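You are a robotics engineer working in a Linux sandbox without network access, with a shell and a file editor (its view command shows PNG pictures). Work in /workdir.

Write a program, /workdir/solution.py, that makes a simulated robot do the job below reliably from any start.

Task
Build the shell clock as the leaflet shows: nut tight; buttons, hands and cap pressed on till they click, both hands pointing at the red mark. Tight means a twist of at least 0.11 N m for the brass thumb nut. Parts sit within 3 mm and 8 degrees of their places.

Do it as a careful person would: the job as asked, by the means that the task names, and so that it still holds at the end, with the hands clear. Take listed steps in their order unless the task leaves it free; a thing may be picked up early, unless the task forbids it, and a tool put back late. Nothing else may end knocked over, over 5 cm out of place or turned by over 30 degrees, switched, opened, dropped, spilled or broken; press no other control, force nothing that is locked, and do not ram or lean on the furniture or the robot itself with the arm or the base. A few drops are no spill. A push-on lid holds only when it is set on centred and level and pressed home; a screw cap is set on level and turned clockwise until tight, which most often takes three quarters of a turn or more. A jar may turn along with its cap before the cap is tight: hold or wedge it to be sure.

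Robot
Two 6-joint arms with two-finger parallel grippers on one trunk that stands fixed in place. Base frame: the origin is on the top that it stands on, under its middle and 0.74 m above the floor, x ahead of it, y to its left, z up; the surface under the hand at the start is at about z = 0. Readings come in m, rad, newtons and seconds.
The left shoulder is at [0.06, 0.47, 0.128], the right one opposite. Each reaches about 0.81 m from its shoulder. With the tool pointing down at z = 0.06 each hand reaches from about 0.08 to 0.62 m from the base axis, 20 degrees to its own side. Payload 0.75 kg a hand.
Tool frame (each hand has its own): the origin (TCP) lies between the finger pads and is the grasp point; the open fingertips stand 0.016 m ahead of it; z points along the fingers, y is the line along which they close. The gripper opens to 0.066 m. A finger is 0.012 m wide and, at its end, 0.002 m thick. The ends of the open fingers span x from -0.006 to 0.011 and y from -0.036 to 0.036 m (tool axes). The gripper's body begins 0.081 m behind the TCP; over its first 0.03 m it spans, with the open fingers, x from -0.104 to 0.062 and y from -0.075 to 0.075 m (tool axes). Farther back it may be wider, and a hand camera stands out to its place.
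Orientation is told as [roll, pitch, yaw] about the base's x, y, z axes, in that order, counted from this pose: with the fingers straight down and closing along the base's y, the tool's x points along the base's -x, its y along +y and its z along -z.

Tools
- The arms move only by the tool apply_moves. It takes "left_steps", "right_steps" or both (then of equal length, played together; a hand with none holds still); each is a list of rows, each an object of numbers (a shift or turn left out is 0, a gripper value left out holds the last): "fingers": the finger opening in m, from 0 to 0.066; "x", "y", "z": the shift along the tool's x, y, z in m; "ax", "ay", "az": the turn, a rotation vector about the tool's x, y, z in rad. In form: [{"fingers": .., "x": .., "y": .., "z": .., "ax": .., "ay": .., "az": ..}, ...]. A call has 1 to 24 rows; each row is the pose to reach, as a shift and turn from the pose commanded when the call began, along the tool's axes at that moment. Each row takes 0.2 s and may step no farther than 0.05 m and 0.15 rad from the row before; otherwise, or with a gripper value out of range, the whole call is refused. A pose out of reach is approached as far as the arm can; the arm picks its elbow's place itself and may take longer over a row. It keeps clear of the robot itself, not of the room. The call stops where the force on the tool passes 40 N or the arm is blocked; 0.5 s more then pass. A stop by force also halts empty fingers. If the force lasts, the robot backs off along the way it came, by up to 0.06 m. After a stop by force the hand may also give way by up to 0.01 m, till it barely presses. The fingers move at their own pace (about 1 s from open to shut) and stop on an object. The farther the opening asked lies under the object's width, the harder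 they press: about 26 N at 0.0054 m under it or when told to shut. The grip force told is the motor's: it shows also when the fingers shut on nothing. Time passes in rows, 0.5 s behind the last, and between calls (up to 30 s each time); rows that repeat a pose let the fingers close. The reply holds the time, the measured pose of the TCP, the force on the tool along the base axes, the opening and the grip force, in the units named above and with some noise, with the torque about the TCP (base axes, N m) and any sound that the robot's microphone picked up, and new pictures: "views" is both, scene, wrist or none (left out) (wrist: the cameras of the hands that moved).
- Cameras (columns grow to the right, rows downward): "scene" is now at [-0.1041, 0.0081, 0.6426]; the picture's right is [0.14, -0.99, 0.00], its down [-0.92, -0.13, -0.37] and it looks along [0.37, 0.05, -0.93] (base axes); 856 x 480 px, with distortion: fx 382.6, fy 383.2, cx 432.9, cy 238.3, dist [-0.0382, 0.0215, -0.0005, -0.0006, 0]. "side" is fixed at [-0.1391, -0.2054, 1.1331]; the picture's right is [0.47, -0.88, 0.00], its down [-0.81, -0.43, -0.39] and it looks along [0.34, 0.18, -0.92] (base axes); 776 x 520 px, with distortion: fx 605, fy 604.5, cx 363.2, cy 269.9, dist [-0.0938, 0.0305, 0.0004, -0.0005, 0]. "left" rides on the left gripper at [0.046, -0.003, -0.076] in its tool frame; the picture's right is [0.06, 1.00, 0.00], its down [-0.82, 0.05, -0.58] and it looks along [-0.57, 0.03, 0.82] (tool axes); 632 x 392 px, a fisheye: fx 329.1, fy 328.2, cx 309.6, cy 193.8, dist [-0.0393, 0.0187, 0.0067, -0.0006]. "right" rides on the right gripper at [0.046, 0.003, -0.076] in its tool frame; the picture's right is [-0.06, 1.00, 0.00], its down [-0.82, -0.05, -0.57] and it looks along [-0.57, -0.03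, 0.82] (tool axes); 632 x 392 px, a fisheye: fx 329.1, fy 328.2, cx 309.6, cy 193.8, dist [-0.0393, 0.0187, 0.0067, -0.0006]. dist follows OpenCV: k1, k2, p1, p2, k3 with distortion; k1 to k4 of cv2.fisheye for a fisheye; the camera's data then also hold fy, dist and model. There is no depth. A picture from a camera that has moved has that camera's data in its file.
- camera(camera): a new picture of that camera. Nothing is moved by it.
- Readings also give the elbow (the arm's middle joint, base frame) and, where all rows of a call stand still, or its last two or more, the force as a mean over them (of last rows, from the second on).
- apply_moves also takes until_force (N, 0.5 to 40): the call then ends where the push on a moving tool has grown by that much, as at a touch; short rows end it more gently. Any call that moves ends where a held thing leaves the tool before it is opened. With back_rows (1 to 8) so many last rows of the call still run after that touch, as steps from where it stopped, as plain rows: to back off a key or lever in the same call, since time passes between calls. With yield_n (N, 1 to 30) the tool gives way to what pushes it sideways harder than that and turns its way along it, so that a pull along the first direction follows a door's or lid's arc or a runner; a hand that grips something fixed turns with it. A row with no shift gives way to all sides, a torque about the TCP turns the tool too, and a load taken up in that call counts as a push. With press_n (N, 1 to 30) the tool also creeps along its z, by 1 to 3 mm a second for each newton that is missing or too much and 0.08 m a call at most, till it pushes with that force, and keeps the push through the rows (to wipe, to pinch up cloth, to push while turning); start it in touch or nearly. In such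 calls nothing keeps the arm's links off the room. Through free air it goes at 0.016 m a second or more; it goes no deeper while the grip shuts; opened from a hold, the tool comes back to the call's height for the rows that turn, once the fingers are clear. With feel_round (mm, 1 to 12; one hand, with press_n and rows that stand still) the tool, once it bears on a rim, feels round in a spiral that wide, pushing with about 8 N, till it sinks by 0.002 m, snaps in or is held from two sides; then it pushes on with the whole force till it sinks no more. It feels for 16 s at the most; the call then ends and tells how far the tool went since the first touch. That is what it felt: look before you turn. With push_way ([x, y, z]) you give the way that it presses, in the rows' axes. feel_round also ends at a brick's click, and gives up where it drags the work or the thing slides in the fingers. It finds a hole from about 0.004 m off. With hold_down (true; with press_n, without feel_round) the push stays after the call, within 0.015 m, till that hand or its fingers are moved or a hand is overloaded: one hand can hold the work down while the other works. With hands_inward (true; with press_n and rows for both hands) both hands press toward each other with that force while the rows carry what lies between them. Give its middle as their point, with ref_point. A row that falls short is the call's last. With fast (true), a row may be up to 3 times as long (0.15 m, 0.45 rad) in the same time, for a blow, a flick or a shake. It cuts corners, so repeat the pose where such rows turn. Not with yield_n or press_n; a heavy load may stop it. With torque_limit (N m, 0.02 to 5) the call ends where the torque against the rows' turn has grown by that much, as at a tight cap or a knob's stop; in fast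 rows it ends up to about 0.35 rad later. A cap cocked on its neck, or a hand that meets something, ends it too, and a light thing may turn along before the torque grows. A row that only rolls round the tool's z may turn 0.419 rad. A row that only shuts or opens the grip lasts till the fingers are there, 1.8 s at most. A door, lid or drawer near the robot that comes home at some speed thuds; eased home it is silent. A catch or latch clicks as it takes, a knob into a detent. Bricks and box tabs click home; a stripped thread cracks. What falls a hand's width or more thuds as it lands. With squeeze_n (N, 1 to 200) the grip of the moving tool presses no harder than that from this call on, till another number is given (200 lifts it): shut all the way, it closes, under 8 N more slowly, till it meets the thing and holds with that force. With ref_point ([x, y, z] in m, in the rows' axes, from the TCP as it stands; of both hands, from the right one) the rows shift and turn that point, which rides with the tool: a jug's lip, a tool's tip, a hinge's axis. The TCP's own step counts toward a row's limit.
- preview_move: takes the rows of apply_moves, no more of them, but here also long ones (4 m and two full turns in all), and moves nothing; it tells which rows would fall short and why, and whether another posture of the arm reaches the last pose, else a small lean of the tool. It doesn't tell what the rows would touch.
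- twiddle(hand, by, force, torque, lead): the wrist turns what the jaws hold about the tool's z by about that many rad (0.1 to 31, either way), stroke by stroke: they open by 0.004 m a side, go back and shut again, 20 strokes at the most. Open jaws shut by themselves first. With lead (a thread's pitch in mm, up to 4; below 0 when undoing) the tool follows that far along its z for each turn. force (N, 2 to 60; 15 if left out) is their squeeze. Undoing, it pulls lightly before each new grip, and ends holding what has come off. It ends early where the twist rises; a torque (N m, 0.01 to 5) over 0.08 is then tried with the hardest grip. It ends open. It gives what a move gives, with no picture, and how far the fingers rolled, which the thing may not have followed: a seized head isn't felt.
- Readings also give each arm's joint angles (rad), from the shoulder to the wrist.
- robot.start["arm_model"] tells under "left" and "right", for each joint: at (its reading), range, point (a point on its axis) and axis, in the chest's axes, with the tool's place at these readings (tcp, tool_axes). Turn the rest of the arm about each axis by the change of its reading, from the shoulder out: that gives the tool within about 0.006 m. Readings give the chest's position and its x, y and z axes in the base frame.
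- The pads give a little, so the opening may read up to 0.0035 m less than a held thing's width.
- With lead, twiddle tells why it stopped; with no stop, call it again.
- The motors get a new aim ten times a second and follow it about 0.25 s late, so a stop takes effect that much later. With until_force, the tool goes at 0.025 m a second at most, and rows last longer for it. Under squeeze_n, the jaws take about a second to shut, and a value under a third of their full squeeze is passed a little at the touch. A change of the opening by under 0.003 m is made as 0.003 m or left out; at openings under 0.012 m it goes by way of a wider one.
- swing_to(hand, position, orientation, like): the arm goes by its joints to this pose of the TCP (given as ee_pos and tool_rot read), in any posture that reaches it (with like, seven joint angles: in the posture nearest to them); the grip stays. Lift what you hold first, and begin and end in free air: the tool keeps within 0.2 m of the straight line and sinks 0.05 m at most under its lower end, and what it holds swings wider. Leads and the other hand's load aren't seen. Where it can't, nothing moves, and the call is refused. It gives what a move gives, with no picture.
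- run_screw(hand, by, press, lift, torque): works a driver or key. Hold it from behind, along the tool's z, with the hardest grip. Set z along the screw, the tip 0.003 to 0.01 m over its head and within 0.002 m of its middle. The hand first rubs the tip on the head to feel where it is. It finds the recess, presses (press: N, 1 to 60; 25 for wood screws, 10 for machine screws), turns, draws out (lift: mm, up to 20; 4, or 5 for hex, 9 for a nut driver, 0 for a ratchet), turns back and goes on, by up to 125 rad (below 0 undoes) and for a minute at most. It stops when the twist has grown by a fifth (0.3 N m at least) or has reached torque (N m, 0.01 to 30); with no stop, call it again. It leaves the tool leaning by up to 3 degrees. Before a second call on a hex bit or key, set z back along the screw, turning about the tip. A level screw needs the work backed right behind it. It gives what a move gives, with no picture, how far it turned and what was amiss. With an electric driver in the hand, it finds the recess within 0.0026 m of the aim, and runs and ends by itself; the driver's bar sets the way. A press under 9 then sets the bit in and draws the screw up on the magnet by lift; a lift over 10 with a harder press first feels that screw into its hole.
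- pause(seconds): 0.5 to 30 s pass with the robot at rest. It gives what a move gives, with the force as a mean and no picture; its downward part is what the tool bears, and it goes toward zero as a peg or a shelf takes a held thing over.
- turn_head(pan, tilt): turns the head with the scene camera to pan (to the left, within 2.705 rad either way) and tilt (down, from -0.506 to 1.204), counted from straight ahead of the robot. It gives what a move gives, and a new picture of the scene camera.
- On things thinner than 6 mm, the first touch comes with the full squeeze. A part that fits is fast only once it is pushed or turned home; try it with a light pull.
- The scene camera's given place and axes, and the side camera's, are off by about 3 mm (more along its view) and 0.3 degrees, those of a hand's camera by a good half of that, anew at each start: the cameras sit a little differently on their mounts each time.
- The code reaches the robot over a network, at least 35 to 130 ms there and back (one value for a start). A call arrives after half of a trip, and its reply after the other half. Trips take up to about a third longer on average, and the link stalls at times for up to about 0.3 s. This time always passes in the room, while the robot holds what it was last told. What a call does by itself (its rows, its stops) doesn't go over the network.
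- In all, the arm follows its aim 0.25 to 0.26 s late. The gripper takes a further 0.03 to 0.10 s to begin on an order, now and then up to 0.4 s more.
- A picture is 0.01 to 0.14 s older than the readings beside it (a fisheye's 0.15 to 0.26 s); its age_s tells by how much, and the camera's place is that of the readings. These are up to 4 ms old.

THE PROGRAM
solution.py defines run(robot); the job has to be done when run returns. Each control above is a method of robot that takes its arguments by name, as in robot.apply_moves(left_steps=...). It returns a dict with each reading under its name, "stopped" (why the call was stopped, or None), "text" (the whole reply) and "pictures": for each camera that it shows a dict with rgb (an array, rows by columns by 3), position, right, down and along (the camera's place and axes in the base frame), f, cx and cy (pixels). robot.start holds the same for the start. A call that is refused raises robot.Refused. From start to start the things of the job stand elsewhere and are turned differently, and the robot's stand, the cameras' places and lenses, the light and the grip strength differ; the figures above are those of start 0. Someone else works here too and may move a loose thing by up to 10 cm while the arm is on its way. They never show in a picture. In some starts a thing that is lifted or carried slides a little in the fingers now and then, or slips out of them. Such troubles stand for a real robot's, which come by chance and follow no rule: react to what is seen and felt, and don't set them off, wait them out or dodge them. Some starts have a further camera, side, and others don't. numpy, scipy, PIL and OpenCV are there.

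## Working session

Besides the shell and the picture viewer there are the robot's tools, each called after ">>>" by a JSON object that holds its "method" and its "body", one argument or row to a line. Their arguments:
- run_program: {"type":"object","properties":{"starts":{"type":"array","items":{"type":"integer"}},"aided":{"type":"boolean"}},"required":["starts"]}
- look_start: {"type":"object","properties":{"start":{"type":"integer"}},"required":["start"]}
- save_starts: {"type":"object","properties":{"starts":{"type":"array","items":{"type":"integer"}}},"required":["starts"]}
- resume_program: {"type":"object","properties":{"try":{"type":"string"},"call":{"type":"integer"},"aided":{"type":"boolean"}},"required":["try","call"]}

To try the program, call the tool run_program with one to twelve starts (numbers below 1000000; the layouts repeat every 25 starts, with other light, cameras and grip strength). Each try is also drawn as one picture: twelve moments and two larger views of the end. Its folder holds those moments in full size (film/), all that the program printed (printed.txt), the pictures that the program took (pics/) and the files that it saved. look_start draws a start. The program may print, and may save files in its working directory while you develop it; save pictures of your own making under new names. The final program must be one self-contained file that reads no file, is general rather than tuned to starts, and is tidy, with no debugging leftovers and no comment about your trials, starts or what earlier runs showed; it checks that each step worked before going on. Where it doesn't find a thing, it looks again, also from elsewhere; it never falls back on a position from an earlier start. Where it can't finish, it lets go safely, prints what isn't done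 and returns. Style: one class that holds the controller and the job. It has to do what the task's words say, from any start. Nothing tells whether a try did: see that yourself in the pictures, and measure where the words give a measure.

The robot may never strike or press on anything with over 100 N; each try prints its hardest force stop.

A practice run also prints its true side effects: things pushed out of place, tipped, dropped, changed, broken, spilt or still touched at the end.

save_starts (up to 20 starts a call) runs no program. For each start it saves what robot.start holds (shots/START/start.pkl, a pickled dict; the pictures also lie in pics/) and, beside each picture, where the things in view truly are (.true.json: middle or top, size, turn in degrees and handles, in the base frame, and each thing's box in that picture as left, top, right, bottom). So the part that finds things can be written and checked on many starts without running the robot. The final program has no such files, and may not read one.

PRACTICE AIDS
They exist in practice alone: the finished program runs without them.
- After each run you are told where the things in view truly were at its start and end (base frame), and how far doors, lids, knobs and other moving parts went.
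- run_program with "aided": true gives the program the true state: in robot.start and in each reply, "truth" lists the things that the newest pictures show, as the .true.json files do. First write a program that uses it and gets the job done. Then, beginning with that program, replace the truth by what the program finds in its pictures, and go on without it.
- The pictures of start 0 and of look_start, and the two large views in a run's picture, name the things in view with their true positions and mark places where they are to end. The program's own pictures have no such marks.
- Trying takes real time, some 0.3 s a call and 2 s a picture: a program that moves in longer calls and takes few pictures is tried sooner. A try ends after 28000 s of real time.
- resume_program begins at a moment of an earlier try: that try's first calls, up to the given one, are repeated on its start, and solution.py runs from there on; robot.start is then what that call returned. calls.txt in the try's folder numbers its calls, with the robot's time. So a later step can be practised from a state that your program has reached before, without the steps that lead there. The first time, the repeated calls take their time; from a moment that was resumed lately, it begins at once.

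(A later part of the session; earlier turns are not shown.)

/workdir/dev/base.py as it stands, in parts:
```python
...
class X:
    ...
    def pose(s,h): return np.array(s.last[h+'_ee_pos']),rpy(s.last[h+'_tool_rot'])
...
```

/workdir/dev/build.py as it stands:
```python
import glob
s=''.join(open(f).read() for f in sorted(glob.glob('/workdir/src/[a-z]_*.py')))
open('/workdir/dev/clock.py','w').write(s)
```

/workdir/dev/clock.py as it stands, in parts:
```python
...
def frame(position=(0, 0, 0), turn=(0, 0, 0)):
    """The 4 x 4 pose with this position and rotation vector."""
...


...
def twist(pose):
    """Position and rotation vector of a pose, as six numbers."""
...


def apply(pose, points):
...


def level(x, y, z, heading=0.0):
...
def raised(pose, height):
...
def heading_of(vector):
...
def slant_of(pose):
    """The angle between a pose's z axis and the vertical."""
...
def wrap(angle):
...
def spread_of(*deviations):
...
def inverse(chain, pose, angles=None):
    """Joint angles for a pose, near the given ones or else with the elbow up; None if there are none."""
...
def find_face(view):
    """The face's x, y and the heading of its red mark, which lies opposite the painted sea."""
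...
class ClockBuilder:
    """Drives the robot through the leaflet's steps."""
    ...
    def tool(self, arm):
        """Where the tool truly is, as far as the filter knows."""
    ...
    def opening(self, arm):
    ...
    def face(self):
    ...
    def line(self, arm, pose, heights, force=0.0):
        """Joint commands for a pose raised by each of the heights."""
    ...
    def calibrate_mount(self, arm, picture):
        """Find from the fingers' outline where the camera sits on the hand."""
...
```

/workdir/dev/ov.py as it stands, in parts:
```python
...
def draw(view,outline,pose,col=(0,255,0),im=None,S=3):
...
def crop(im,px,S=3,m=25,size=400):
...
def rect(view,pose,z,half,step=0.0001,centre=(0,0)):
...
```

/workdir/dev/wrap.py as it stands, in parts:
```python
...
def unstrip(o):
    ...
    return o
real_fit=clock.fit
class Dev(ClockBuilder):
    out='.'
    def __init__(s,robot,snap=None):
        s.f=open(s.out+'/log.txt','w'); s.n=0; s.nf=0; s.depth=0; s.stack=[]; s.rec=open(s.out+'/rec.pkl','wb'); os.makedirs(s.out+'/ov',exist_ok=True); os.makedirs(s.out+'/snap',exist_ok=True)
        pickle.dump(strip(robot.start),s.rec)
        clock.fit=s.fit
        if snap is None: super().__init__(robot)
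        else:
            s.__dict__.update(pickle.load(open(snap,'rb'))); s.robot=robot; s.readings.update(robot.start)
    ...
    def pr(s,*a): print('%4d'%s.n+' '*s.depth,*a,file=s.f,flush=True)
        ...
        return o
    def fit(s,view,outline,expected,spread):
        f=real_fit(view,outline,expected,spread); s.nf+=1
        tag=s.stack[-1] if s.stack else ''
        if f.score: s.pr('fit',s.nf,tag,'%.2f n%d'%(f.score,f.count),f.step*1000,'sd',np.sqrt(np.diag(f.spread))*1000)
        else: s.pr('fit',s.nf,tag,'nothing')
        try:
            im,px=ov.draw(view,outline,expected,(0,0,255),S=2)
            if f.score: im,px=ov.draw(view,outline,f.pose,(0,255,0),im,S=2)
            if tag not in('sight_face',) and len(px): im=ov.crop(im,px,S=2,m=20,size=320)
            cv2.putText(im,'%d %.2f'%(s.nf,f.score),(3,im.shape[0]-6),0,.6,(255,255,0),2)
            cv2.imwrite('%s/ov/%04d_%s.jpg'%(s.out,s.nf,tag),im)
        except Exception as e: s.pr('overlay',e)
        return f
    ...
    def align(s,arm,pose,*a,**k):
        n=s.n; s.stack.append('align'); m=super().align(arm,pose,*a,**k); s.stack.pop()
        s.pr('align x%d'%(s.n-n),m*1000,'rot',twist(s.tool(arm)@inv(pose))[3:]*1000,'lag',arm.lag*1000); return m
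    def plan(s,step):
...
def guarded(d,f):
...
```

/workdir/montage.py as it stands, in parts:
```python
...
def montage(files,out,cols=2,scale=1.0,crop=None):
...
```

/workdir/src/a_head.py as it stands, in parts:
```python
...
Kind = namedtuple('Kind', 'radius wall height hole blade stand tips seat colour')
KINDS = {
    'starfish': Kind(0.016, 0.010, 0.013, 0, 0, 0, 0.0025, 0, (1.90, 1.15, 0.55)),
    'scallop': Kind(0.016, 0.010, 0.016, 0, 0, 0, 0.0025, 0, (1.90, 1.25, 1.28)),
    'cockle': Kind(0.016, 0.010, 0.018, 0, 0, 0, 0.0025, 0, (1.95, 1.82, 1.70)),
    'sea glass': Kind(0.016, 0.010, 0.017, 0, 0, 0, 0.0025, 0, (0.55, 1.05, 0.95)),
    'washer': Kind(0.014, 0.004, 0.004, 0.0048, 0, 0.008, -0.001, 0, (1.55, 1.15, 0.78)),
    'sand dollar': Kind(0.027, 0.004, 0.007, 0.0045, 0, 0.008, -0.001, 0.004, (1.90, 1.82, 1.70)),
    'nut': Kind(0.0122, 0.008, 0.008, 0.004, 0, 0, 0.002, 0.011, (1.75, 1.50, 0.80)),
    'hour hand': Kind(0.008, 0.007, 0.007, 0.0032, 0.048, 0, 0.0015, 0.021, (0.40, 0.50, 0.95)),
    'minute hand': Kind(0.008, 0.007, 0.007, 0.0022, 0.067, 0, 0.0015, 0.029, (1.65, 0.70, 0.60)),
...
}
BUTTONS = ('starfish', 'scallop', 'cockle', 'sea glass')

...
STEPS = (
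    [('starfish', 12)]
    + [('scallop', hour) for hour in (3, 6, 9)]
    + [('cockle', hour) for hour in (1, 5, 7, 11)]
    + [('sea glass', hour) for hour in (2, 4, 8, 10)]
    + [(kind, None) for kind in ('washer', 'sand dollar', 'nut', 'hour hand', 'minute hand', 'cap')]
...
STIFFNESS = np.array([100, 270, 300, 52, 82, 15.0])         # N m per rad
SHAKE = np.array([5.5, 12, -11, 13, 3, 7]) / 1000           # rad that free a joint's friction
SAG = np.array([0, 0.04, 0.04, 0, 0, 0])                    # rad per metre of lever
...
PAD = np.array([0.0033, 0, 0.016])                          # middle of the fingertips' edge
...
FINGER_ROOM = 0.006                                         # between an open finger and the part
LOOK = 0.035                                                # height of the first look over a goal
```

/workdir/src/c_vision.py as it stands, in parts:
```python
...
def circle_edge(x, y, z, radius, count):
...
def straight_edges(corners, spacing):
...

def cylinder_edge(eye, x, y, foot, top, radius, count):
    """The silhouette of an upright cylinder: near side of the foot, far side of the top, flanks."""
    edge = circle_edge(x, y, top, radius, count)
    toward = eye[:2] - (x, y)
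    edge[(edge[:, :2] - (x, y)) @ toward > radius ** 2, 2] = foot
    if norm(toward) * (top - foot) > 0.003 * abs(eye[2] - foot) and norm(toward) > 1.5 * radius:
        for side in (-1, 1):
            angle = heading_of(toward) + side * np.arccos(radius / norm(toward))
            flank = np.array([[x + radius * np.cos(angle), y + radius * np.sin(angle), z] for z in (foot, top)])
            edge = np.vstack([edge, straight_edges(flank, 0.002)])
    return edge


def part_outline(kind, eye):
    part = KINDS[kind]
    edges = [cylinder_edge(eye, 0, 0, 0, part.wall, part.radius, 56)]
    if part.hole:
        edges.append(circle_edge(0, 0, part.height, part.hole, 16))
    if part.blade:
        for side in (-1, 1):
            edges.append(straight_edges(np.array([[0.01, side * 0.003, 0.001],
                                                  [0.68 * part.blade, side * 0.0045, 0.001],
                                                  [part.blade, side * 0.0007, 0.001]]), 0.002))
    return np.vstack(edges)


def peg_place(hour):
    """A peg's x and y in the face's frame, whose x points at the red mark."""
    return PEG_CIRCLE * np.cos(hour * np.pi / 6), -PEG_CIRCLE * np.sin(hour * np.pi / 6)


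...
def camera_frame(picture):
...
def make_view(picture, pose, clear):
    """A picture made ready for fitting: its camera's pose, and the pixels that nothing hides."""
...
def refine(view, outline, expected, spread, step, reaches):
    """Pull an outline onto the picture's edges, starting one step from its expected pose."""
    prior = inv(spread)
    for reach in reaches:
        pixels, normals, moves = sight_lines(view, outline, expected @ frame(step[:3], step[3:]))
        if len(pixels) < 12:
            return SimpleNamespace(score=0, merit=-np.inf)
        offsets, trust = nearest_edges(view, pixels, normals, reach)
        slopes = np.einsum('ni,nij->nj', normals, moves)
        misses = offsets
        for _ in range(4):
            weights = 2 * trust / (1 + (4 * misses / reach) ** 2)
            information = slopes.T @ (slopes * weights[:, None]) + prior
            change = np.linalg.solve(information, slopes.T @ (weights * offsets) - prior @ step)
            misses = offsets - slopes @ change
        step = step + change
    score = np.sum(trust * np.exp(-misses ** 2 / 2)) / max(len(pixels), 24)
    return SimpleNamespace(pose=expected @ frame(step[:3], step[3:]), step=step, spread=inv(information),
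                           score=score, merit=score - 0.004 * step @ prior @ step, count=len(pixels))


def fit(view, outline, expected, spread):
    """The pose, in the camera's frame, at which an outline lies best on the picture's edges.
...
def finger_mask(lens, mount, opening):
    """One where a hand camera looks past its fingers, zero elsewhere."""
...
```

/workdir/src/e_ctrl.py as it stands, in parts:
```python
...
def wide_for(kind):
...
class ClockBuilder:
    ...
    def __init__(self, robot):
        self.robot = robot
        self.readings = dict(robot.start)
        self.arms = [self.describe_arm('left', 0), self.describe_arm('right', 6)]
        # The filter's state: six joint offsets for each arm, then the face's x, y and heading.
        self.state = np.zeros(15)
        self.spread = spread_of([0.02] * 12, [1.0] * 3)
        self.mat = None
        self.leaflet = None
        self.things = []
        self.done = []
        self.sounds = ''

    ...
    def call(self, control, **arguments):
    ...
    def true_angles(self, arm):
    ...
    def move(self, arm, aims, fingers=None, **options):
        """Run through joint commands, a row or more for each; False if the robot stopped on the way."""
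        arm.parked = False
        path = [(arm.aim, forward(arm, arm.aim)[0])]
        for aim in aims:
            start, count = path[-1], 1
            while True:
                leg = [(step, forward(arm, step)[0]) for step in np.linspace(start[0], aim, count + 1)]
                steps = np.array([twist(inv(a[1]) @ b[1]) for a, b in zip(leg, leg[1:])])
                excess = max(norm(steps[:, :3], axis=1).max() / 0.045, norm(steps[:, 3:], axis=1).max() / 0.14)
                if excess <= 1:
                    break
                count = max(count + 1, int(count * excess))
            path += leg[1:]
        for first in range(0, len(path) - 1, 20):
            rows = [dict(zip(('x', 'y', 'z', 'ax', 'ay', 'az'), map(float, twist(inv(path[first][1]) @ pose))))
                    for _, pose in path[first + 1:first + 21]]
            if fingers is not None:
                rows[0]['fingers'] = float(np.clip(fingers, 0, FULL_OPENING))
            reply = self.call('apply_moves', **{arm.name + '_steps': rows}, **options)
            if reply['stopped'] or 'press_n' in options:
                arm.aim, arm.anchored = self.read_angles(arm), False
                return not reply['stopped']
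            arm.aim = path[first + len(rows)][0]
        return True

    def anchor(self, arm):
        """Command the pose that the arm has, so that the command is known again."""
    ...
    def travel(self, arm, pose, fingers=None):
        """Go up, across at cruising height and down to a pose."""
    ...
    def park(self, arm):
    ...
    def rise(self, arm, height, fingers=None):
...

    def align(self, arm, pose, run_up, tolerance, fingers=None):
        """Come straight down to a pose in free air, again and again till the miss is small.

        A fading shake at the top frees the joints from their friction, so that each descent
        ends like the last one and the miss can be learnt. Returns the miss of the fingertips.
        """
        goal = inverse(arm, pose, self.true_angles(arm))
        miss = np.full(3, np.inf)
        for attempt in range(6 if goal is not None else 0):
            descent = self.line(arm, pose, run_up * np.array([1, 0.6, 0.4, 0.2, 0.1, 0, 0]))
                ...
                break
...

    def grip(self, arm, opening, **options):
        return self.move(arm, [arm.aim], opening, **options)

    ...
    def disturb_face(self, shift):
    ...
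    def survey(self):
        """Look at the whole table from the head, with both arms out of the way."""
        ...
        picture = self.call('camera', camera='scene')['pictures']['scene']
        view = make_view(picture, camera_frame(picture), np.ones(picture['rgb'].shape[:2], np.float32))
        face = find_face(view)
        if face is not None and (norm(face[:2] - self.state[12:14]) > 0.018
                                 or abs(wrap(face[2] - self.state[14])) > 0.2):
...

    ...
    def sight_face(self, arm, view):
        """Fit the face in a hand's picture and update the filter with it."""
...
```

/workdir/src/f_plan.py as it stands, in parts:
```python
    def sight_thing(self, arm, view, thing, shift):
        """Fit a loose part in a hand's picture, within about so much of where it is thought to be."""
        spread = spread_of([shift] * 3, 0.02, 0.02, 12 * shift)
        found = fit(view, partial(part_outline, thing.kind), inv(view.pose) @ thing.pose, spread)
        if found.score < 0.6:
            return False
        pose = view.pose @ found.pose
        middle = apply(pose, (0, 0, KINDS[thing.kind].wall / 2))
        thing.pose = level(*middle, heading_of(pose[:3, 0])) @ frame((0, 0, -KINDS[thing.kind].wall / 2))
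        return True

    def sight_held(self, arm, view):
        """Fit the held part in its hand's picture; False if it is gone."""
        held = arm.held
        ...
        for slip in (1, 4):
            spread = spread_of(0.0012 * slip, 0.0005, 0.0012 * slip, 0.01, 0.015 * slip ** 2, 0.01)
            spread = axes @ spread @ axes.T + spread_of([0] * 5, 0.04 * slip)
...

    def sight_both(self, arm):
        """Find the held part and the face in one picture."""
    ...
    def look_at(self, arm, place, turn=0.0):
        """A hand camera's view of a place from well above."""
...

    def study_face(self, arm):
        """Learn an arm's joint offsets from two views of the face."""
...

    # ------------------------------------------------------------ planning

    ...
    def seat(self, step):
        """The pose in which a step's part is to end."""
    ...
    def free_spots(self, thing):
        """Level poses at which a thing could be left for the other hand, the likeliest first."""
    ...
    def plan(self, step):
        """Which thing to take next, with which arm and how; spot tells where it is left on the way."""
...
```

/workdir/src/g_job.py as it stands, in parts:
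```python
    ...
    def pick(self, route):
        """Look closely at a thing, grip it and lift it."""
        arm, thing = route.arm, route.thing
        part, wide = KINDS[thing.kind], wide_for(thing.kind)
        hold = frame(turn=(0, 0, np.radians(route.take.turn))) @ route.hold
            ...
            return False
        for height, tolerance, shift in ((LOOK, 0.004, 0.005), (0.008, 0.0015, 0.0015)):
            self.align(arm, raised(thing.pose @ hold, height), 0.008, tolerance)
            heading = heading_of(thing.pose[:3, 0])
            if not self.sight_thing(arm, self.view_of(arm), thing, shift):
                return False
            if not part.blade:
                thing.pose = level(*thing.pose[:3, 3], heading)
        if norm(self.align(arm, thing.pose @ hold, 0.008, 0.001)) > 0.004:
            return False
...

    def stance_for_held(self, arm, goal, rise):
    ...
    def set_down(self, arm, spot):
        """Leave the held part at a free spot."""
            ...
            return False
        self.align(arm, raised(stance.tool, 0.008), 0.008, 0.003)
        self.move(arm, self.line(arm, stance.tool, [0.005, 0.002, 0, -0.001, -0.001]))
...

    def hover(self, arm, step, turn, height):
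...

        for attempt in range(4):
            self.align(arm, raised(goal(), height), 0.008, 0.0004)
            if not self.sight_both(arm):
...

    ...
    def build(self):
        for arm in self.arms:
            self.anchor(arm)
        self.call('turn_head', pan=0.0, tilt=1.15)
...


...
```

```bash
cd /workdir
python - <<'E'
p='src/c_vision.py'; s=open(p).read()
a=s.index("def cylinder_edge"); b=s.index("def peg_place")
s=s[:a]+'''def cylinder_edge(eye, x, y, foot, top, radius, count):
    """The silhouette of an upright cylinder: near side of the foot, far side of the top, flanks."""
    edge = circle_edge(x, y, top, radius, count)
    toward = eye[:2] - (x, y)
    edge[(edge[:, :2] - (x, y)) @ toward > radius ** 2, 2] = foot
    if norm(toward) * (top - foot) > 0.003 * abs(eye[2] - foot) and norm(toward) > 1.5 * radius:
        for side in (-1, 1):
            angle = heading_of(toward) + side * np.arccos(radius / norm(toward))
            flank = np.array([[x + radius * np.cos(angle), y + radius * np.sin(angle), z] for z in (foot, top)])
            edge = np.vstack([edge, straight_edges(flank, 0.002)])
    return edge


def part_outline(kind, eye):
    """A part's silhouette, the near rim of its top, its hole and its blade."""
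    part = KINDS[kind]
    rim = circle_edge(0, 0, part.wall, part.radius, 40)
    edges = [cylinder_edge(eye, 0, 0, 0, part.wall, part.radius, 56),
             rim[(rim[:, :2] @ eye[:2] / part.radius - part.radius) * part.wall > 0.0008 * eye[2]]]
    if part.hole:
        edges.append(circle_edge(0, 0, part.height, part.hole, 16))
    for side in (-1, 1) if part.blade else ():
        corners = np.array([(along, side * half_width, 0.001) for along, half_width in BLADES[kind]])
        edges.append(straight_edges(corners, 0.002))
    return np.vstack(edges)


'''+s[b:]
open(p,'w').write(s)
p='src/a_head.py'; s=open(p).read()
s=s.replace("BUTTONS =","""# The blades' half widths along their length.
BLADES = {'hour hand': ((0.011, 0.003), (0.032, 0.0055), (0.046, 0.0007)),
          'minute hand': ((0.011, 0.003), (0.0455, 0.0045), (0.067, 0.0007))}
BUTTONS =""")
open(p,'w').write(s)
E
cd dev; python build.py; cat >> ov.py <<'E'
def load(run):
    import wrap as W
    f=open(f'/workdir/runs/{run}/rec.pkl','rb'); st=W.unstrip(pickle.load(f)); R=[]
    try:
        while 1: R.append(pickle.load(f))
    except EOFError: pass
    return st,R
def views(run,calls):
    """views at these call numbers (1-based), with the filter state that the log shows last before them"""
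    import wrap as W,re
    st,R=load(run); c=ClockBuilder(SimpleNamespace(start=st)); out={}
    offs=[(int(l.split()[0]),np.array(re.findall(r'-?\d+\.\d',l)[:9],float)/1000) for l in open(f'/workdir/runs/{run}/log.txt') if '  off ' in l]
    for i,(ct,k,o) in enumerate(R,1):
        c.readings.update(o)
        if ct=='camera' and k['camera']!='scene':
            arm=c.arms[k['camera']=='right']
            for n,v in offs:
                if n==i: c.state[arm.offsets]=v[:6]; c.state[12:]=v[6:]
            if not arm.calibrated or i in calls:
                p=W.unstrip(o)['pictures'][arm.name]
                if not arm.calibrated: c.calibrate_mount(arm,p)
                if i in calls:
                    out[i]=make_view(p,c.tool(arm)@arm.mount,finger_mask(p,arm.mount,c.opening(arm))); out[i].mount=arm.mount; out[i].face=c.face()
    return out
E
cat > c4.py <<'E'
from ov import *
ims=[]
for run,calls,kind,P in (('010_start0',(20,23),'hour hand',level(.0623,-.2875,0,5.81)),('010_start8',(31,34,42),'hour hand',level(.1362,-.3225,0.012,2.72)),('010_start0',(39,47),'minute hand',level(.279,-.3,0.012,.366)),('010_start8',(74,82,90),'cap',level(.2567,-.3507,.012)),('010_start0',(71,79),'cap',level(.2046,-.3507,.012))):
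    for i,v in views(run,calls).items():
        f=fit(v,partial(part_outline,kind),inv(v.pose)@P,spread_of(.005,.005,.003,.02,.02,.06))
        print(run,i,kind,round(f.score,2),f.step*1000,(v.pose@f.pose)[:3,3]*1000)
        im,px=draw(v,partial(part_outline,kind),f.pose,S=4); ims.append(crop(im,px,S=4,m=10))
montage(ims,'../view/a.png',4)
E
python c4.py
```

```text
010_start0 20 hour hand 0.45 [ -6.6   1.8   4.5  17.5 -19.4 181.6] [  57.3 -282.9    4.5]
010_start0 23 hour hand 0.38 [ -7.3   1.8   4.3   7.9 -10.5 144.8] [  56.7 -282.6    4.3]
010_start8 31 hour hand 0.53 [ 17.3  -4.7   1.8 -13.5  51.1 -47.7] [ 122.4 -311.2   13.8]
010_start8 34 hour hand 0.59 [ 16.7  -4.7   2.0 -25.0  68.7  -2.1] [ 122.9 -311.4   14.0]
010_start8 42 hour hand 0.47 [ 15.3  -3.5   1.9 -40.0  56.7 -76.0] [ 123.7 -313.0   13.9]
010_start0 39 minute hand 0.91 [ -2.4   4.5   2.8   4.7 -32.3 -49.6] [ 275.1 -296.7   14.8]
010_start0 47 minute hand 0.91 [ -2.9   4.4   3.4   0.7 -12.9 -47.0] [ 274.7 -297.0   15.4]
010_start8 74 cap 0.73 [ -9.4   6.6  -3.1  41.7 -42.7   0.0] [ 247.3 -344.1    8.9]
010_start8 82 cap 0.89 [-10.2   5.4  -0.3  16.7 -20.8   0.0] [ 246.5 -345.3   11.7]
010_start8 90 cap 0.93 [ -8.4   4.9  -0.7  16.5 -44.5  -0.0] [ 248.3 -345.8   11.3]
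010_start0 71 cap 0.9 [ -3.0   2.4   1.9  18.9 -24.6   0.0] [ 201.6 -348.3   13.9]
010_start0 79 cap 0.93 [ -1.8   2.3   2.2  25.1 -44.3  -0.0] [ 202.8 -348.4   14.2]
```

View /workdir/view/a.png

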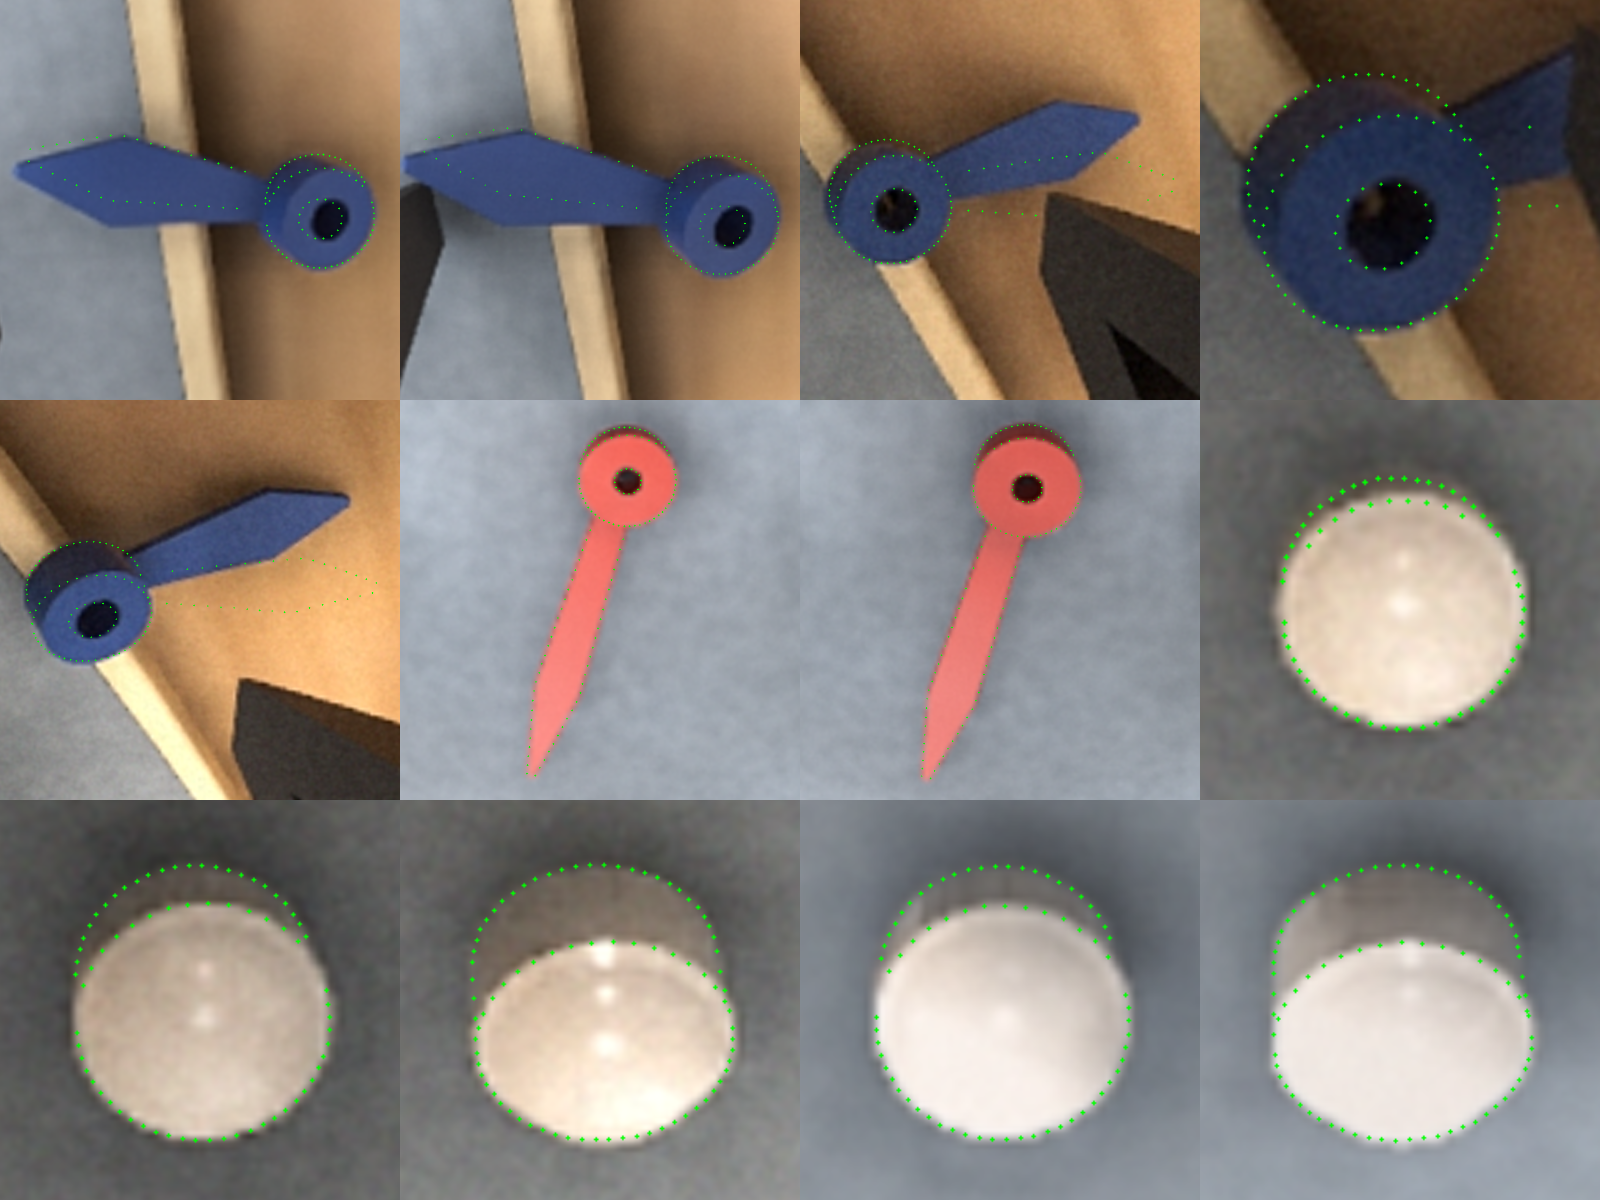

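```bash
cd /workdir; cat >> src/c_vision.py <<'E'


def fit_loose(view, kind, pose, shift):
    """Fit a part that lies about so far from a pose in the base frame, level or leaning on something."""
    outline, middle = partial(part_outline, kind), frame((0, 0, KINDS[kind].wall / 2))
    spread = spread_of(shift, shift, 0.6 * shift, 0.02, 0.02, 20 * shift)
    best = fit(view, outline, inv(view.pose) @ pose, spread)
    if best.score < 0.85:
        spread = spread_of([shift] * 3, 0.1, 0.1, 20 * shift)
        for lean, way in product((0.3, 0.65), np.arange(8) * np.pi / 4):
            leaning = pose @ middle @ frame(turn=(lean * np.cos(way), lean * np.sin(way), 0)) @ inv(middle)
            found = fit(view, outline, inv(view.pose) @ raised(leaning, 0.003), spread)
            found.merit -= 0.08
            best = max(best, found, key=lambda option: option.merit)
    return best
E
cd dev; python build.py; cat > c4.py <<'E'
from ov import *
import time
ims=[]
for run,calls,kind,P in (('010_start0',(20,23),'hour hand',level(.0583,-.2835,0,5.81)),('010_start8',(31,42),'hour hand',level(.128,-.3165,0.012,2.72))):
    for i,v in views(run,calls).items():
        t=time.time(); f=fit_loose(v,kind,P,.005); W=v.pose@f.pose
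        print(run,i,kind,round(f.score,2),W[:3,3]*1000,W[:3,2],time.time()-t)
        im,px=draw(v,partial(part_outline,kind),f.pose,S=4); im=crop(im,px,S=4,m=10,size=400)
        r=rect(v,f.pose,.001,(.032,.02),centre=(.02,0))
        for k in range(20,640,50): cv2.line(r,(k,0),(k,12),(0,255,0))
        for a,w in BLADES[kind]:
            for s in(-1,1): cv2.circle(r,(int(120+a*1e4),int(200+s*w*1e4)),2,(0,255,0),-1)
        ims.append(np.hstack([im,r]))
montage(ims,'../view/a.png',2,.8)
E
python c4.py
```

```text
010_start0 20 hour hand 0.74 [  59.3 -284.2    8.7] [-0.5  0.0  0.9] 1.3178825378417969
010_start0 23 hour hand 0.69 [  58.4 -282.7    5.9] [-0.5 -0.0  0.9] 1.343881368637085
010_start8 31 hour hand 0.77 [ 123.6 -311.0   13.9] [-0.3  0.0  1.0] 1.4181275367736816
010_start8 42 hour hand 0.77 [ 124.6 -312.6   13.6] [-0.3  0.0  1.0] 1.477585792541504
```

View /workdir/view/a.png

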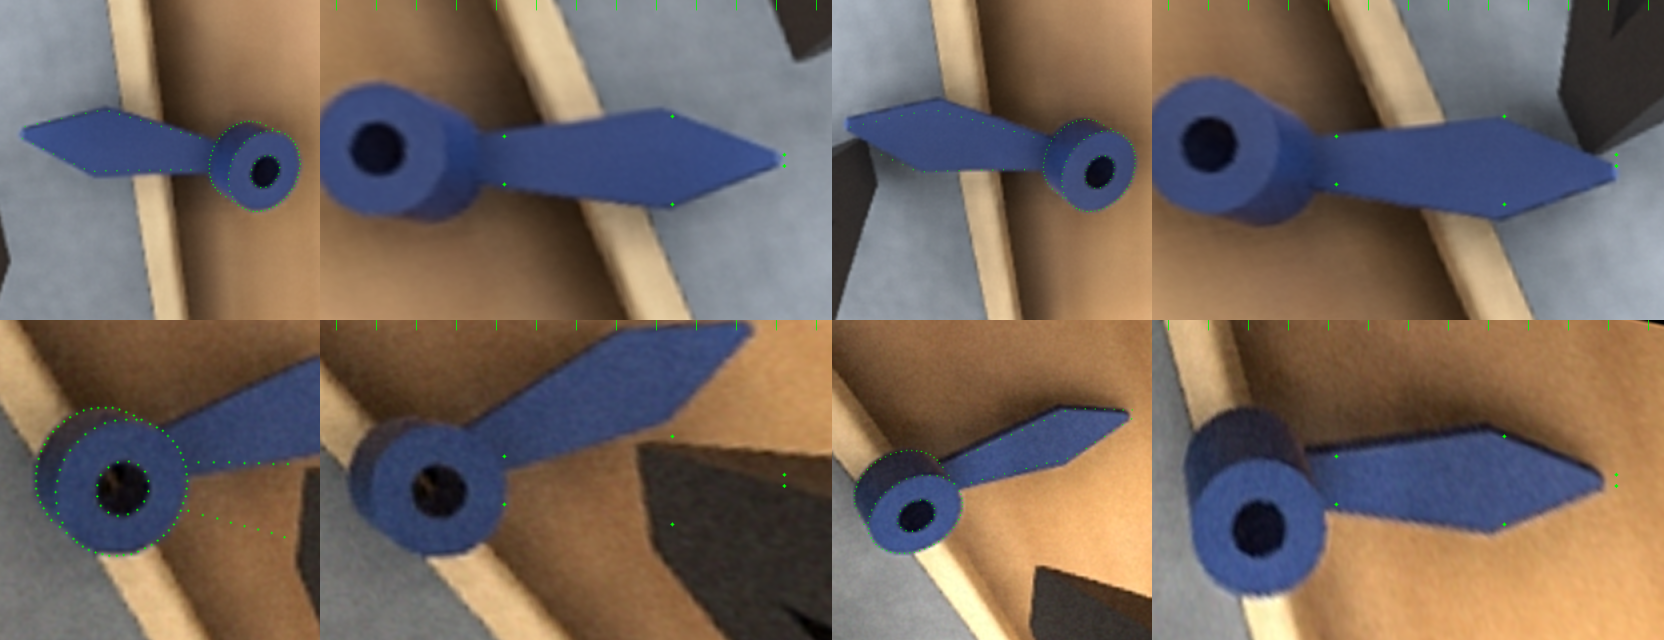

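```bash
cd /workdir; python - <<'E'
def sub(p,*pairs):
    s=open(p).read()
    for a,b in pairs:
        assert a in s,(p,a)
        s=s.replace(a,b)
    open(p,'w').write(s)
open('dev/ed.py','w').write('''def sub(p,*pairs):
    p='/workdir/'+p; s=open(p).read()
    for a,b in pairs:
        assert s.count(a)==1,(p,s.count(a),a)
        s=s.replace(a,b)
    open(p,'w').write(s)
def between(p,a,b,new):
    p='/workdir/'+p; s=open(p).read(); i=s.index(a); j=s.index(b,i+1) if b else len(s)
    open(p,'w').write(s[:i]+new+s[j:])
''')
import sys; sys.path.insert(0,'dev')
from ed import *
sub('src/a_head.py',("((0.011, 0.003), (0.032, 0.0055), (0.046, 0.0007))","((0.011, 0.0037), (0.0305, 0.0063), (0.045, 0.0008))"),("0.0032, 0.048,","0.0032, 0.045,"),
 ("Kind(0.014, 0.004, 0.004, 0.0048","Kind(0.0137, 0.004, 0.004, 0.0048"),("[5.5, 12, -11, 13, 3, 7]","[5.5, 15, -11, 13, 3, 7]"),
 ("LOOK = 0.035 ","RUN_UP = 0.022                                              # length of a repeatable descent\nLOOK = 0.035 "))
sub('src/c_vision.py',("""    score = np.sum(trust * np.exp(-misses ** 2 / 2)) / max(len(pixels), 24)
    return SimpleNamespace(pose=expected @ frame(step[:3], step[3:]), step=step, spread=inv(information),
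                           score=score, merit=score - 0.004 * step @ prior @ step, count=len(pixels))""",
"""    matches = np.sum(trust * np.exp(-misses ** 2 / 2))
    return SimpleNamespace(pose=expected @ frame(step[:3], step[3:]), step=step, spread=inv(information),
                           score=matches / max(len(pixels), 24), count=len(pixels),
                           merit=matches - 0.4 * len(pixels) - 0.3 * step @ prior @ step)"""),("found.merit -= 0.08","found.merit -= 6"))
between('src/e_ctrl.py','    def align(','    def grip(','''    def align(self, arm, pose, tolerance, tries=5):
        """Come straight down to a pose in free air, again and again till the miss is small.

        A fading shake at the top frees the joints from their friction, so that each descent
        ends like the last one and the miss can be learnt. Returns the miss of the fingertips.
        """
        goal = inverse(arm, pose, self.true_angles(arm))
        miss = np.full(3, np.inf)
        for attempt in range(tries if goal is not None else 0):
            descent = self.line(arm, pose, RUN_UP * np.array([1, 0.75, 0.5, 0.3, 0.15, 0.05, 0, 0]))
            shake = [descent[0] + SHAKE * size * (-1) ** i for i, size in enumerate(np.linspace(2, 0.7, 6))]
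            if not self.move(arm, descent[:1] + shake + descent):
                return np.full(3, np.inf)
            miss = apply(self.tool(arm), PAD) - apply(pose, PAD)
            if norm(miss[:2]) < tolerance * (1 + attempt / 5) and abs(miss[2]) < 0.001 + 2 * tolerance:
                break
            arm.lag = np.clip(arm.lag + (goal - self.true_angles(arm)) / (1.2 + attempt / 2), -0.03, 0.03)
        return miss

''')
sub('src/e_ctrl.py',("""            if reply['stopped'] or 'press_n' in options:""","""            if 'out of reach' in reply['text']:
                self.anchor(arm)
                return False
            if reply['stopped'] or 'press_n' in options:"""),
("""        view = make_view(picture, camera_frame(picture), np.ones(picture['rgb'].shape[:2], np.float32))
        face = find_face(view)
""","""        view = make_view(picture, frame(self.head_shift) @ camera_frame(picture),
                         np.ones(picture['rgb'].shape[:2], np.float32))
        face = find_face(view)
"""),("        self.mat = None\n","        self.head_shift = np.zeros(3)\n        self.mat = None\n"))
between('src/f_plan.py','    def sight_thing(','    def sight_held(','''    def sight_thing(self, arm, view, thing, shift):
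        """Fit a loose part in a hand's picture, within about so much of where it is thought to be."""
        found = fit_loose(view, thing.kind, thing.pose, shift)
        if found.score < 0.6:
            return False
        pose, middle = view.pose @ found.pose, frame((0, 0, KINDS[thing.kind].wall / 2))
        if slant_of(pose) < 0.12:
            heading = heading_of((pose if KINDS[thing.kind].blade else thing.pose)[:3, 0])
            pose = level(*(pose @ middle)[:3, 3], heading) @ inv(middle)
        thing.pose = pose
        return True

''')
sub('src/f_plan.py',("0.0012 * slip, 0.0005, 0.0012","0.0012 * slip, 0.001, 0.0012"))
between('src/f_plan.py','    def study_face(','    # ------------------------------------------------------------ planning','''    def study_face(self):
        """Learn the arms' joint offsets, and where the head camera errs, from views of the face."""
        from_head = self.state[12:14].copy()
        for arm in self.arms:
            for turn in (-0.5, 0.5):
                view = self.look_at(arm, self.state[12:14], turn)
                if view is not None:
                    self.sight_face(arm, view)
            self.park(arm)
        self.head_shift[:2] = self.state[12:14] - from_head
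        self.mat += self.head_shift[:2]

''')
sub('src/g_job.py',("""            self.align(arm, raised(thing.pose @ hold, height), 0.008, tolerance)
            heading = heading_of(thing.pose[:3, 0])
""","""            self.align(arm, raised(thing.pose @ hold, height), tolerance)
"""),("""            if not part.blade:
                thing.pose = level(*thing.pose[:3, 3], heading)
""",""),("thing.pose @ hold, 0.008, 0.001)","thing.pose @ hold, 0.001)"),("raised(stance.tool, 0.008), 0.008, 0.003","raised(stance.tool, 0.008), 0.003"),("raised(goal(), height), 0.008, 0.0004","raised(goal(), height), 0.0005"),
("""            for arm in self.arms:
                self.study_face(arm)""","            self.study_face()"),("part, wide = KINDS[thing.kind], wide_for(thing.kind)","wide = wide_for(thing.kind)"),("(LOOK, 0.004, 0.005)","(LOOK, 0.004, 0.004)"))
sub('dev/wrap.py',("        tag=s.stack[-1] if s.stack else ''\n","        tag=s.stack[-1] if s.stack else ''\n        if s.quiet: return f\n"),("    out='.'\n","    out='.'; quiet=False\n"),
("        clock.fit=s.fit\n","        clock.fit=s.fit; clock.fit_loose=s.fit_loose\n"),("real_fit=clock.fit\n","real_fit=clock.fit; real_loose=clock.fit_loose\n"),
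("    def fit(s,view,outline,expected,spread):\n        f=real_fit(view,outline,expected,spread); s.nf+=1\n","""    def fit_loose(s,view,kind,pose,shift):
        s.quiet=True; f=real_loose(view,kind,pose,shift); s.quiet=False
        if f.score: f.step=twist(inv(pose)@view.pose@f.pose)
        return s.fit(view,partial(part_outline,kind),inv(view.pose)@pose,None,f)
    def fit(s,view,outline,expected,spread,f=None):
        f=f or real_fit(view,outline,expected,spread); s.nf+=not s.quiet
"""),(",f.step*1000,'sd',np.sqrt(np.diag(f.spread))*1000)",",f.step*1000)"),(",'rot',twist(s.tool(arm)@inv(pose))[3:]*1000",""))
E
cd dev; python build.py; cat > ../solution.py <<'E'
import sys; sys.path.insert(0,'/workdir/dev')
from wrap import *
def run(robot):
    d=Dev(robot)
    def job():
        for arm in d.arms: d.anchor(arm)
        d.call('turn_head', pan=0.0, tilt=1.15)
        d.survey(); d.study_face(); d.survey()
        rng=np.random.default_rng(int(d.state[12]*1e5)); out=[]
        for step in (STEPS[0],STEPS[3]):
            d._step=step
            d.survey(); route=d.plan(step); arm=route.arm
            if not d.pick(route): return
            stance=d.stance_for_held(arm,d.seat(step),.03)
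            d.travel(arm,raised(stance.tool,.06)); d.sight_both(arm)
            goal=lambda: d.seat(step)@frame(turn=(0,0,np.radians(stance.turn)))@inv(arm.held.pose)
            def rel():
                h=inv(d.seat(step)@frame(turn=(0,0,np.radians(stance.turn))))@d.tool(arm)@arm.held.pose; return h[:3,3]*1000
            for k in range(14):
                off=rng.normal(size=2); off*=np.sqrt(rng.uniform())*.002/norm(off); sh=frame((*off,0))
                if k%3==0: d.move(arm,d.line(arm,goal(),[.03,.05,.05,.05])); d.sight_both(arm)
                d.align(arm,raised(sh@goal(),.012),.0012,3)
                if not d.sight_both(arm): return
                g=frame(np.r_[(apply(d.tool(arm),PAD)-apply(sh@goal(),PAD))[:2]*0,0])@sh@goal(); r=[rel()]; F=[]
                d.sounds=''
                fz=lambda: F.append(d.readings[arm.name+'_contact_force'][2])
                d.move(arm,d.line(arm,g,[.009,.007,.005,.003,.003])); r.append(rel()); fz()
                d.move(arm,d.line(arm,g,[0,0,0],3)); r.append(rel()); fz()
                how='direct'
                if r[-1][2]>4.3:
                    how='wiggle' if k%2 else 'feel'
                    if how=='wiggle':
                        ang=np.arange(1,22)*2*np.pi/7; rad=np.linspace(.002,.006,21)
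                        rows=[d.line(arm,frame((a*np.cos(t),a*np.sin(t),0))@g,[0],3)[0] for a,t in zip(rad,ang)]
                        d.move(arm,rows[:17]+d.line(arm,g,[0,0],3))
                    else:
                        d.move(arm,[arm.aim]*3,press_n=10,feel_round=3,push_way=[float(x) for x in -d.tool(arm)[2,:3]])
                    r.append(rel()); fz()
                seated=None
                if r[-1][2]<4.3 and k%2==0:
                    if how!='feel': d.move(arm,d.line(arm,g,[0]*3,16))
                    d.disturb_face(.002); d.sight_both(arm); seated=rel()
                d.pr('TRIAL',step[0],k,how,*r,np.array(F),d.sounds,'seated',seated)
                out.append((step,how,r,F,seated))
                d.rise(arm,.025); d.disturb_face(.002)
                if not arm.anchored: d.anchor(arm)
            d.park(arm); d.survey(); d.set_down(arm,d.free_spots(route.thing)[0])
        pickle.dump(out,open('out.pkl','wb'))
    guarded(d,job)
E
```

```text
(no output)
```

>>> {"method": "run_program", "body": {
  "starts": [0,2,3]
}}

```text
start 0: the program ran to its end; ended at 315 s after 166 calls; force stops 0; side effects: clock hour9 is still touched; clock hour9 does not stay where it was left; picture: runs/011_start0/film.png
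truly, at the start (base frame, m): clock face middle [0.182, 0.026, 0.049], turned 0.0 degrees; cork washer middle [0.146, -0.206, 0.022], turned 90.0 degrees; drilled sand dollar middle [0.246, -0.206, 0.024], turned 90.0 degrees; starfish button middle [0.195, 0.343, 0.019], turned -175.0 degrees; scallop button middle [0.349, 0.351, 0.02], turned -116.0 degrees; scallop button middle [0.206, 0.174, 0.02], turned -90.0 degrees; scallop button middle [0.361, 0.174, 0.02], turned -90.0 degrees; cockle button middle [0.286, 0.174, 0.021], turned -90.0 degrees; cockle button middle [0.041, 0.238, 0.009], turned 135.0 degrees; cockle button middle [0.265, 0.3, 0.021], turned 21.0 degrees; cockle button middle [0.342, 0.247, 0.021], turned 27.0 degrees; sea glass button middle [0.031, 0.174, 0.009], turned 125.0 degrees; sea glass button middle [0.276, 0.359, 0.021], turned -16.0 degrees; sea glass button middle [0.206, 0.244, 0.021], turned -90.0 degrees; sea glass button middle [0.092, 0.354, 0.021], turned 146.0 degrees; brass thumb nut middle [0.327, -0.158, 0.016], turned 25.0 degrees
truly, at the end (base frame, m): clock face middle [0.181, 0.026, 0.055], turned 1.0 degrees; cork washer middle [0.146, -0.206, 0.022], turned 90.0 degrees; drilled sand dollar middle [0.246, -0.206, 0.024], turned 90.0 degrees; starfish button middle [0.342, 0.001, 0.019], turned -172.0 degrees; scallop button middle [0.349, 0.351, 0.02], turned -116.0 degrees; scallop button middle [0.206, 0.174, 0.02], turned -90.0 degrees; scallop button middle [0.093, 0.025, 0.062], turned -16.0 degrees; cockle button middle [0.286, 0.174, 0.021], turned -90.0 degrees; cockle button middle [0.041, 0.238, 0.009], turned 135.0 degrees; cockle button middle [0.265, 0.3, 0.021], turned 21.0 degrees;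 cockle button middle [0.342, 0.247, 0.021], turned 26.0 degrees; sea glass button middle [0.031, 0.174, 0.009], turned 125.0 degrees; sea glass button middle [0.276, 0.359, 0.021], turned -16.0 degrees; sea glass button middle [0.206, 0.244, 0.021], turned -90.0 degrees; sea glass button middle [0.092, 0.354, 0.021], turned 146.0 degrees; brass thumb nut middle [0.327, -0.158, 0.016], turned 25.0 degrees
done 0 calls 166 t 315.0 cpu 20

start 2: the program ran to its end; ended at 518 s after 271 calls; force stops 0; side effects: none; picture: runs/011_start2/film.png
truly, at the start (base frame, m): clock face middle [0.296, 0.044, 0.049], turned -90.0 degrees; cork washer middle [0.196, -0.156, 0.022], turned 90.0 degrees; drilled sand dollar middle [0.296, -0.156, 0.024], turned 90.0 degrees; starfish button middle [0.242, 0.401, 0.019], turned -126.0 degrees; scallop button middle [0.414, 0.37, 0.02], turned 141.0 degrees; scallop button middle [0.256, 0.224, 0.02], turned -90.0 degrees; scallop button middle [0.406, 0.261, 0.02], turned 172.0 degrees; cockle button middle [0.336, 0.224, 0.021], turned -90.0 degrees; cockle button middle [0.183, 0.33, 0.021], turned 163.0 degrees; cockle button middle [0.336, 0.294, 0.021], turned -90.0 degrees; cockle button middle [0.411, 0.294, 0.021], turned -90.0 degrees; sea glass button middle [0.082, 0.226, 0.009], turned -148.0 degrees; sea glass button middle [0.341, 0.41, 0.021], turned 45.0 degrees; sea glass button middle [0.258, 0.304, 0.021], turned 50.0 degrees; sea glass button middle [0.184, 0.404, 0.021], turned 92.0 degrees; brass thumb nut middle [0.365, -0.113, 0.016], turned -58.0 degrees
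truly, at the end (base frame, m): clock face middle [0.289, 0.058, 0.049], turned -85.0 degrees; cork washer middle [0.196, -0.156, 0.022], turned 90.0 degrees; drilled sand dollar middle [0.296, -0.156, 0.024], turned 90.0 degrees; starfish button middle [0.158, -0.031, 0.019], turned -175.0 degrees; scallop button middle [0.18, -0.079, 0.02], turned 156.0 degrees; scallop button middle [0.256, 0.224, 0.02], turned -90.0 degrees; scallop button middle [0.406, 0.261, 0.02], turned 172.0 degrees; cockle button middle [0.336, 0.224, 0.021], turned -90.0 degrees; cockle button middle [0.183, 0.33, 0.021], turned 163.0 degrees; cockle button middle [0.336, 0.294, 0.021], turned -90.0 degrees; cockle button middle [0.411, 0.294, 0.021], turned -90.0 degrees; sea glass button middle [0.082, 0.226, 0.009], turned -148.0 degrees; sea glass button middle [0.341, 0.41, 0.021], turned 45.0 degrees; sea glass button middle [0.258, 0.304, 0.021], turned 50.0 degrees; sea glass button middle [0.184, 0.404, 0.021], turned 92.0 degrees; brass thumb nut middle [0.365, -0.113, 0.016], turned -58.0 degrees
done 0 calls 271 t 517.6 cpu 24

start 3: the program ran to its end; ended at 574 s after 261 calls; force stops 0; side effects: clock hour6 is still touched; picture: runs/011_start3/film.png
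truly, at the start (base frame, m): clock face middle [0.346, -0.056, 0.049], turned -90.0 degrees; cork washer middle [0.246, -0.256, 0.022], turned 90.0 degrees; drilled sand dollar middle [0.346, -0.256, 0.024], turned 90.0 degrees; starfish button middle [0.278, 0.282, 0.019], turned 147.0 degrees; scallop button middle [0.485, 0.301, 0.02], turned -73.0 degrees; scallop button middle [0.306, 0.124, 0.02], turned -90.0 degrees; scallop button middle [0.461, 0.124, 0.02], turned -90.0 degrees; cockle button middle [0.386, 0.124, 0.021], turned -90.0 degrees; cockle button middle [0.231, 0.162, 0.021], turned -40.0 degrees; cockle button middle [0.361, 0.227, 0.021], turned -46.0 degrees; cockle button middle [0.444, 0.258, 0.021], turned -149.0 degrees; sea glass button middle [0.176, 0.072, 0.021], turned -87.0 degrees; sea glass button middle [0.386, 0.264, 0.021], turned -90.0 degrees; sea glass button middle [0.296, 0.188, 0.021], turned -69.0 degrees; sea glass button middle [0.2, 0.277, 0.021], turned -107.0 degrees; brass thumb nut middle [0.437, -0.201, 0.016], turned -73.0 degrees
truly, at the end (base frame, m): clock face middle [0.345, -0.052, 0.049], turned -88.0 degrees; cork washer middle [0.246, -0.256, 0.022], turned 90.0 degrees; drilled sand dollar middle [0.346, -0.256, 0.024], turned 90.0 degrees; starfish button middle [0.136, 0.006, 0.007], turned 104.0 degrees; scallop button middle [0.485, 0.301, 0.02], turned -73.0 degrees; scallop button middle [0.297, 0.468, 0.219], turned -24.0 degrees; scallop button middle [0.461, 0.124, 0.02], turned -90.0 degrees; cockle button middle [0.386, 0.124, 0.021], turned -90.0 degrees; cockle button middle [0.231, 0.162, 0.021], turned -40.0 degrees; cockle button middle [0.361, 0.227, 0.021], turned -46.0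 degrees; cockle button middle [0.444, 0.258, 0.021], turned -149.0 degrees; sea glass button middle [0.176, 0.072, 0.021], turned -87.0 degrees; sea glass button middle [0.386, 0.264, 0.021], turned -90.0 degrees; sea glass button middle [0.296, 0.188, 0.021], turned -69.0 degrees; sea glass button middle [0.2, 0.277, 0.021], turned -107.0 degrees; brass thumb nut middle [0.437, -0.201, 0.016], turned -73.0 degrees
done 0 calls 261 t 574.3 cpu 23
```

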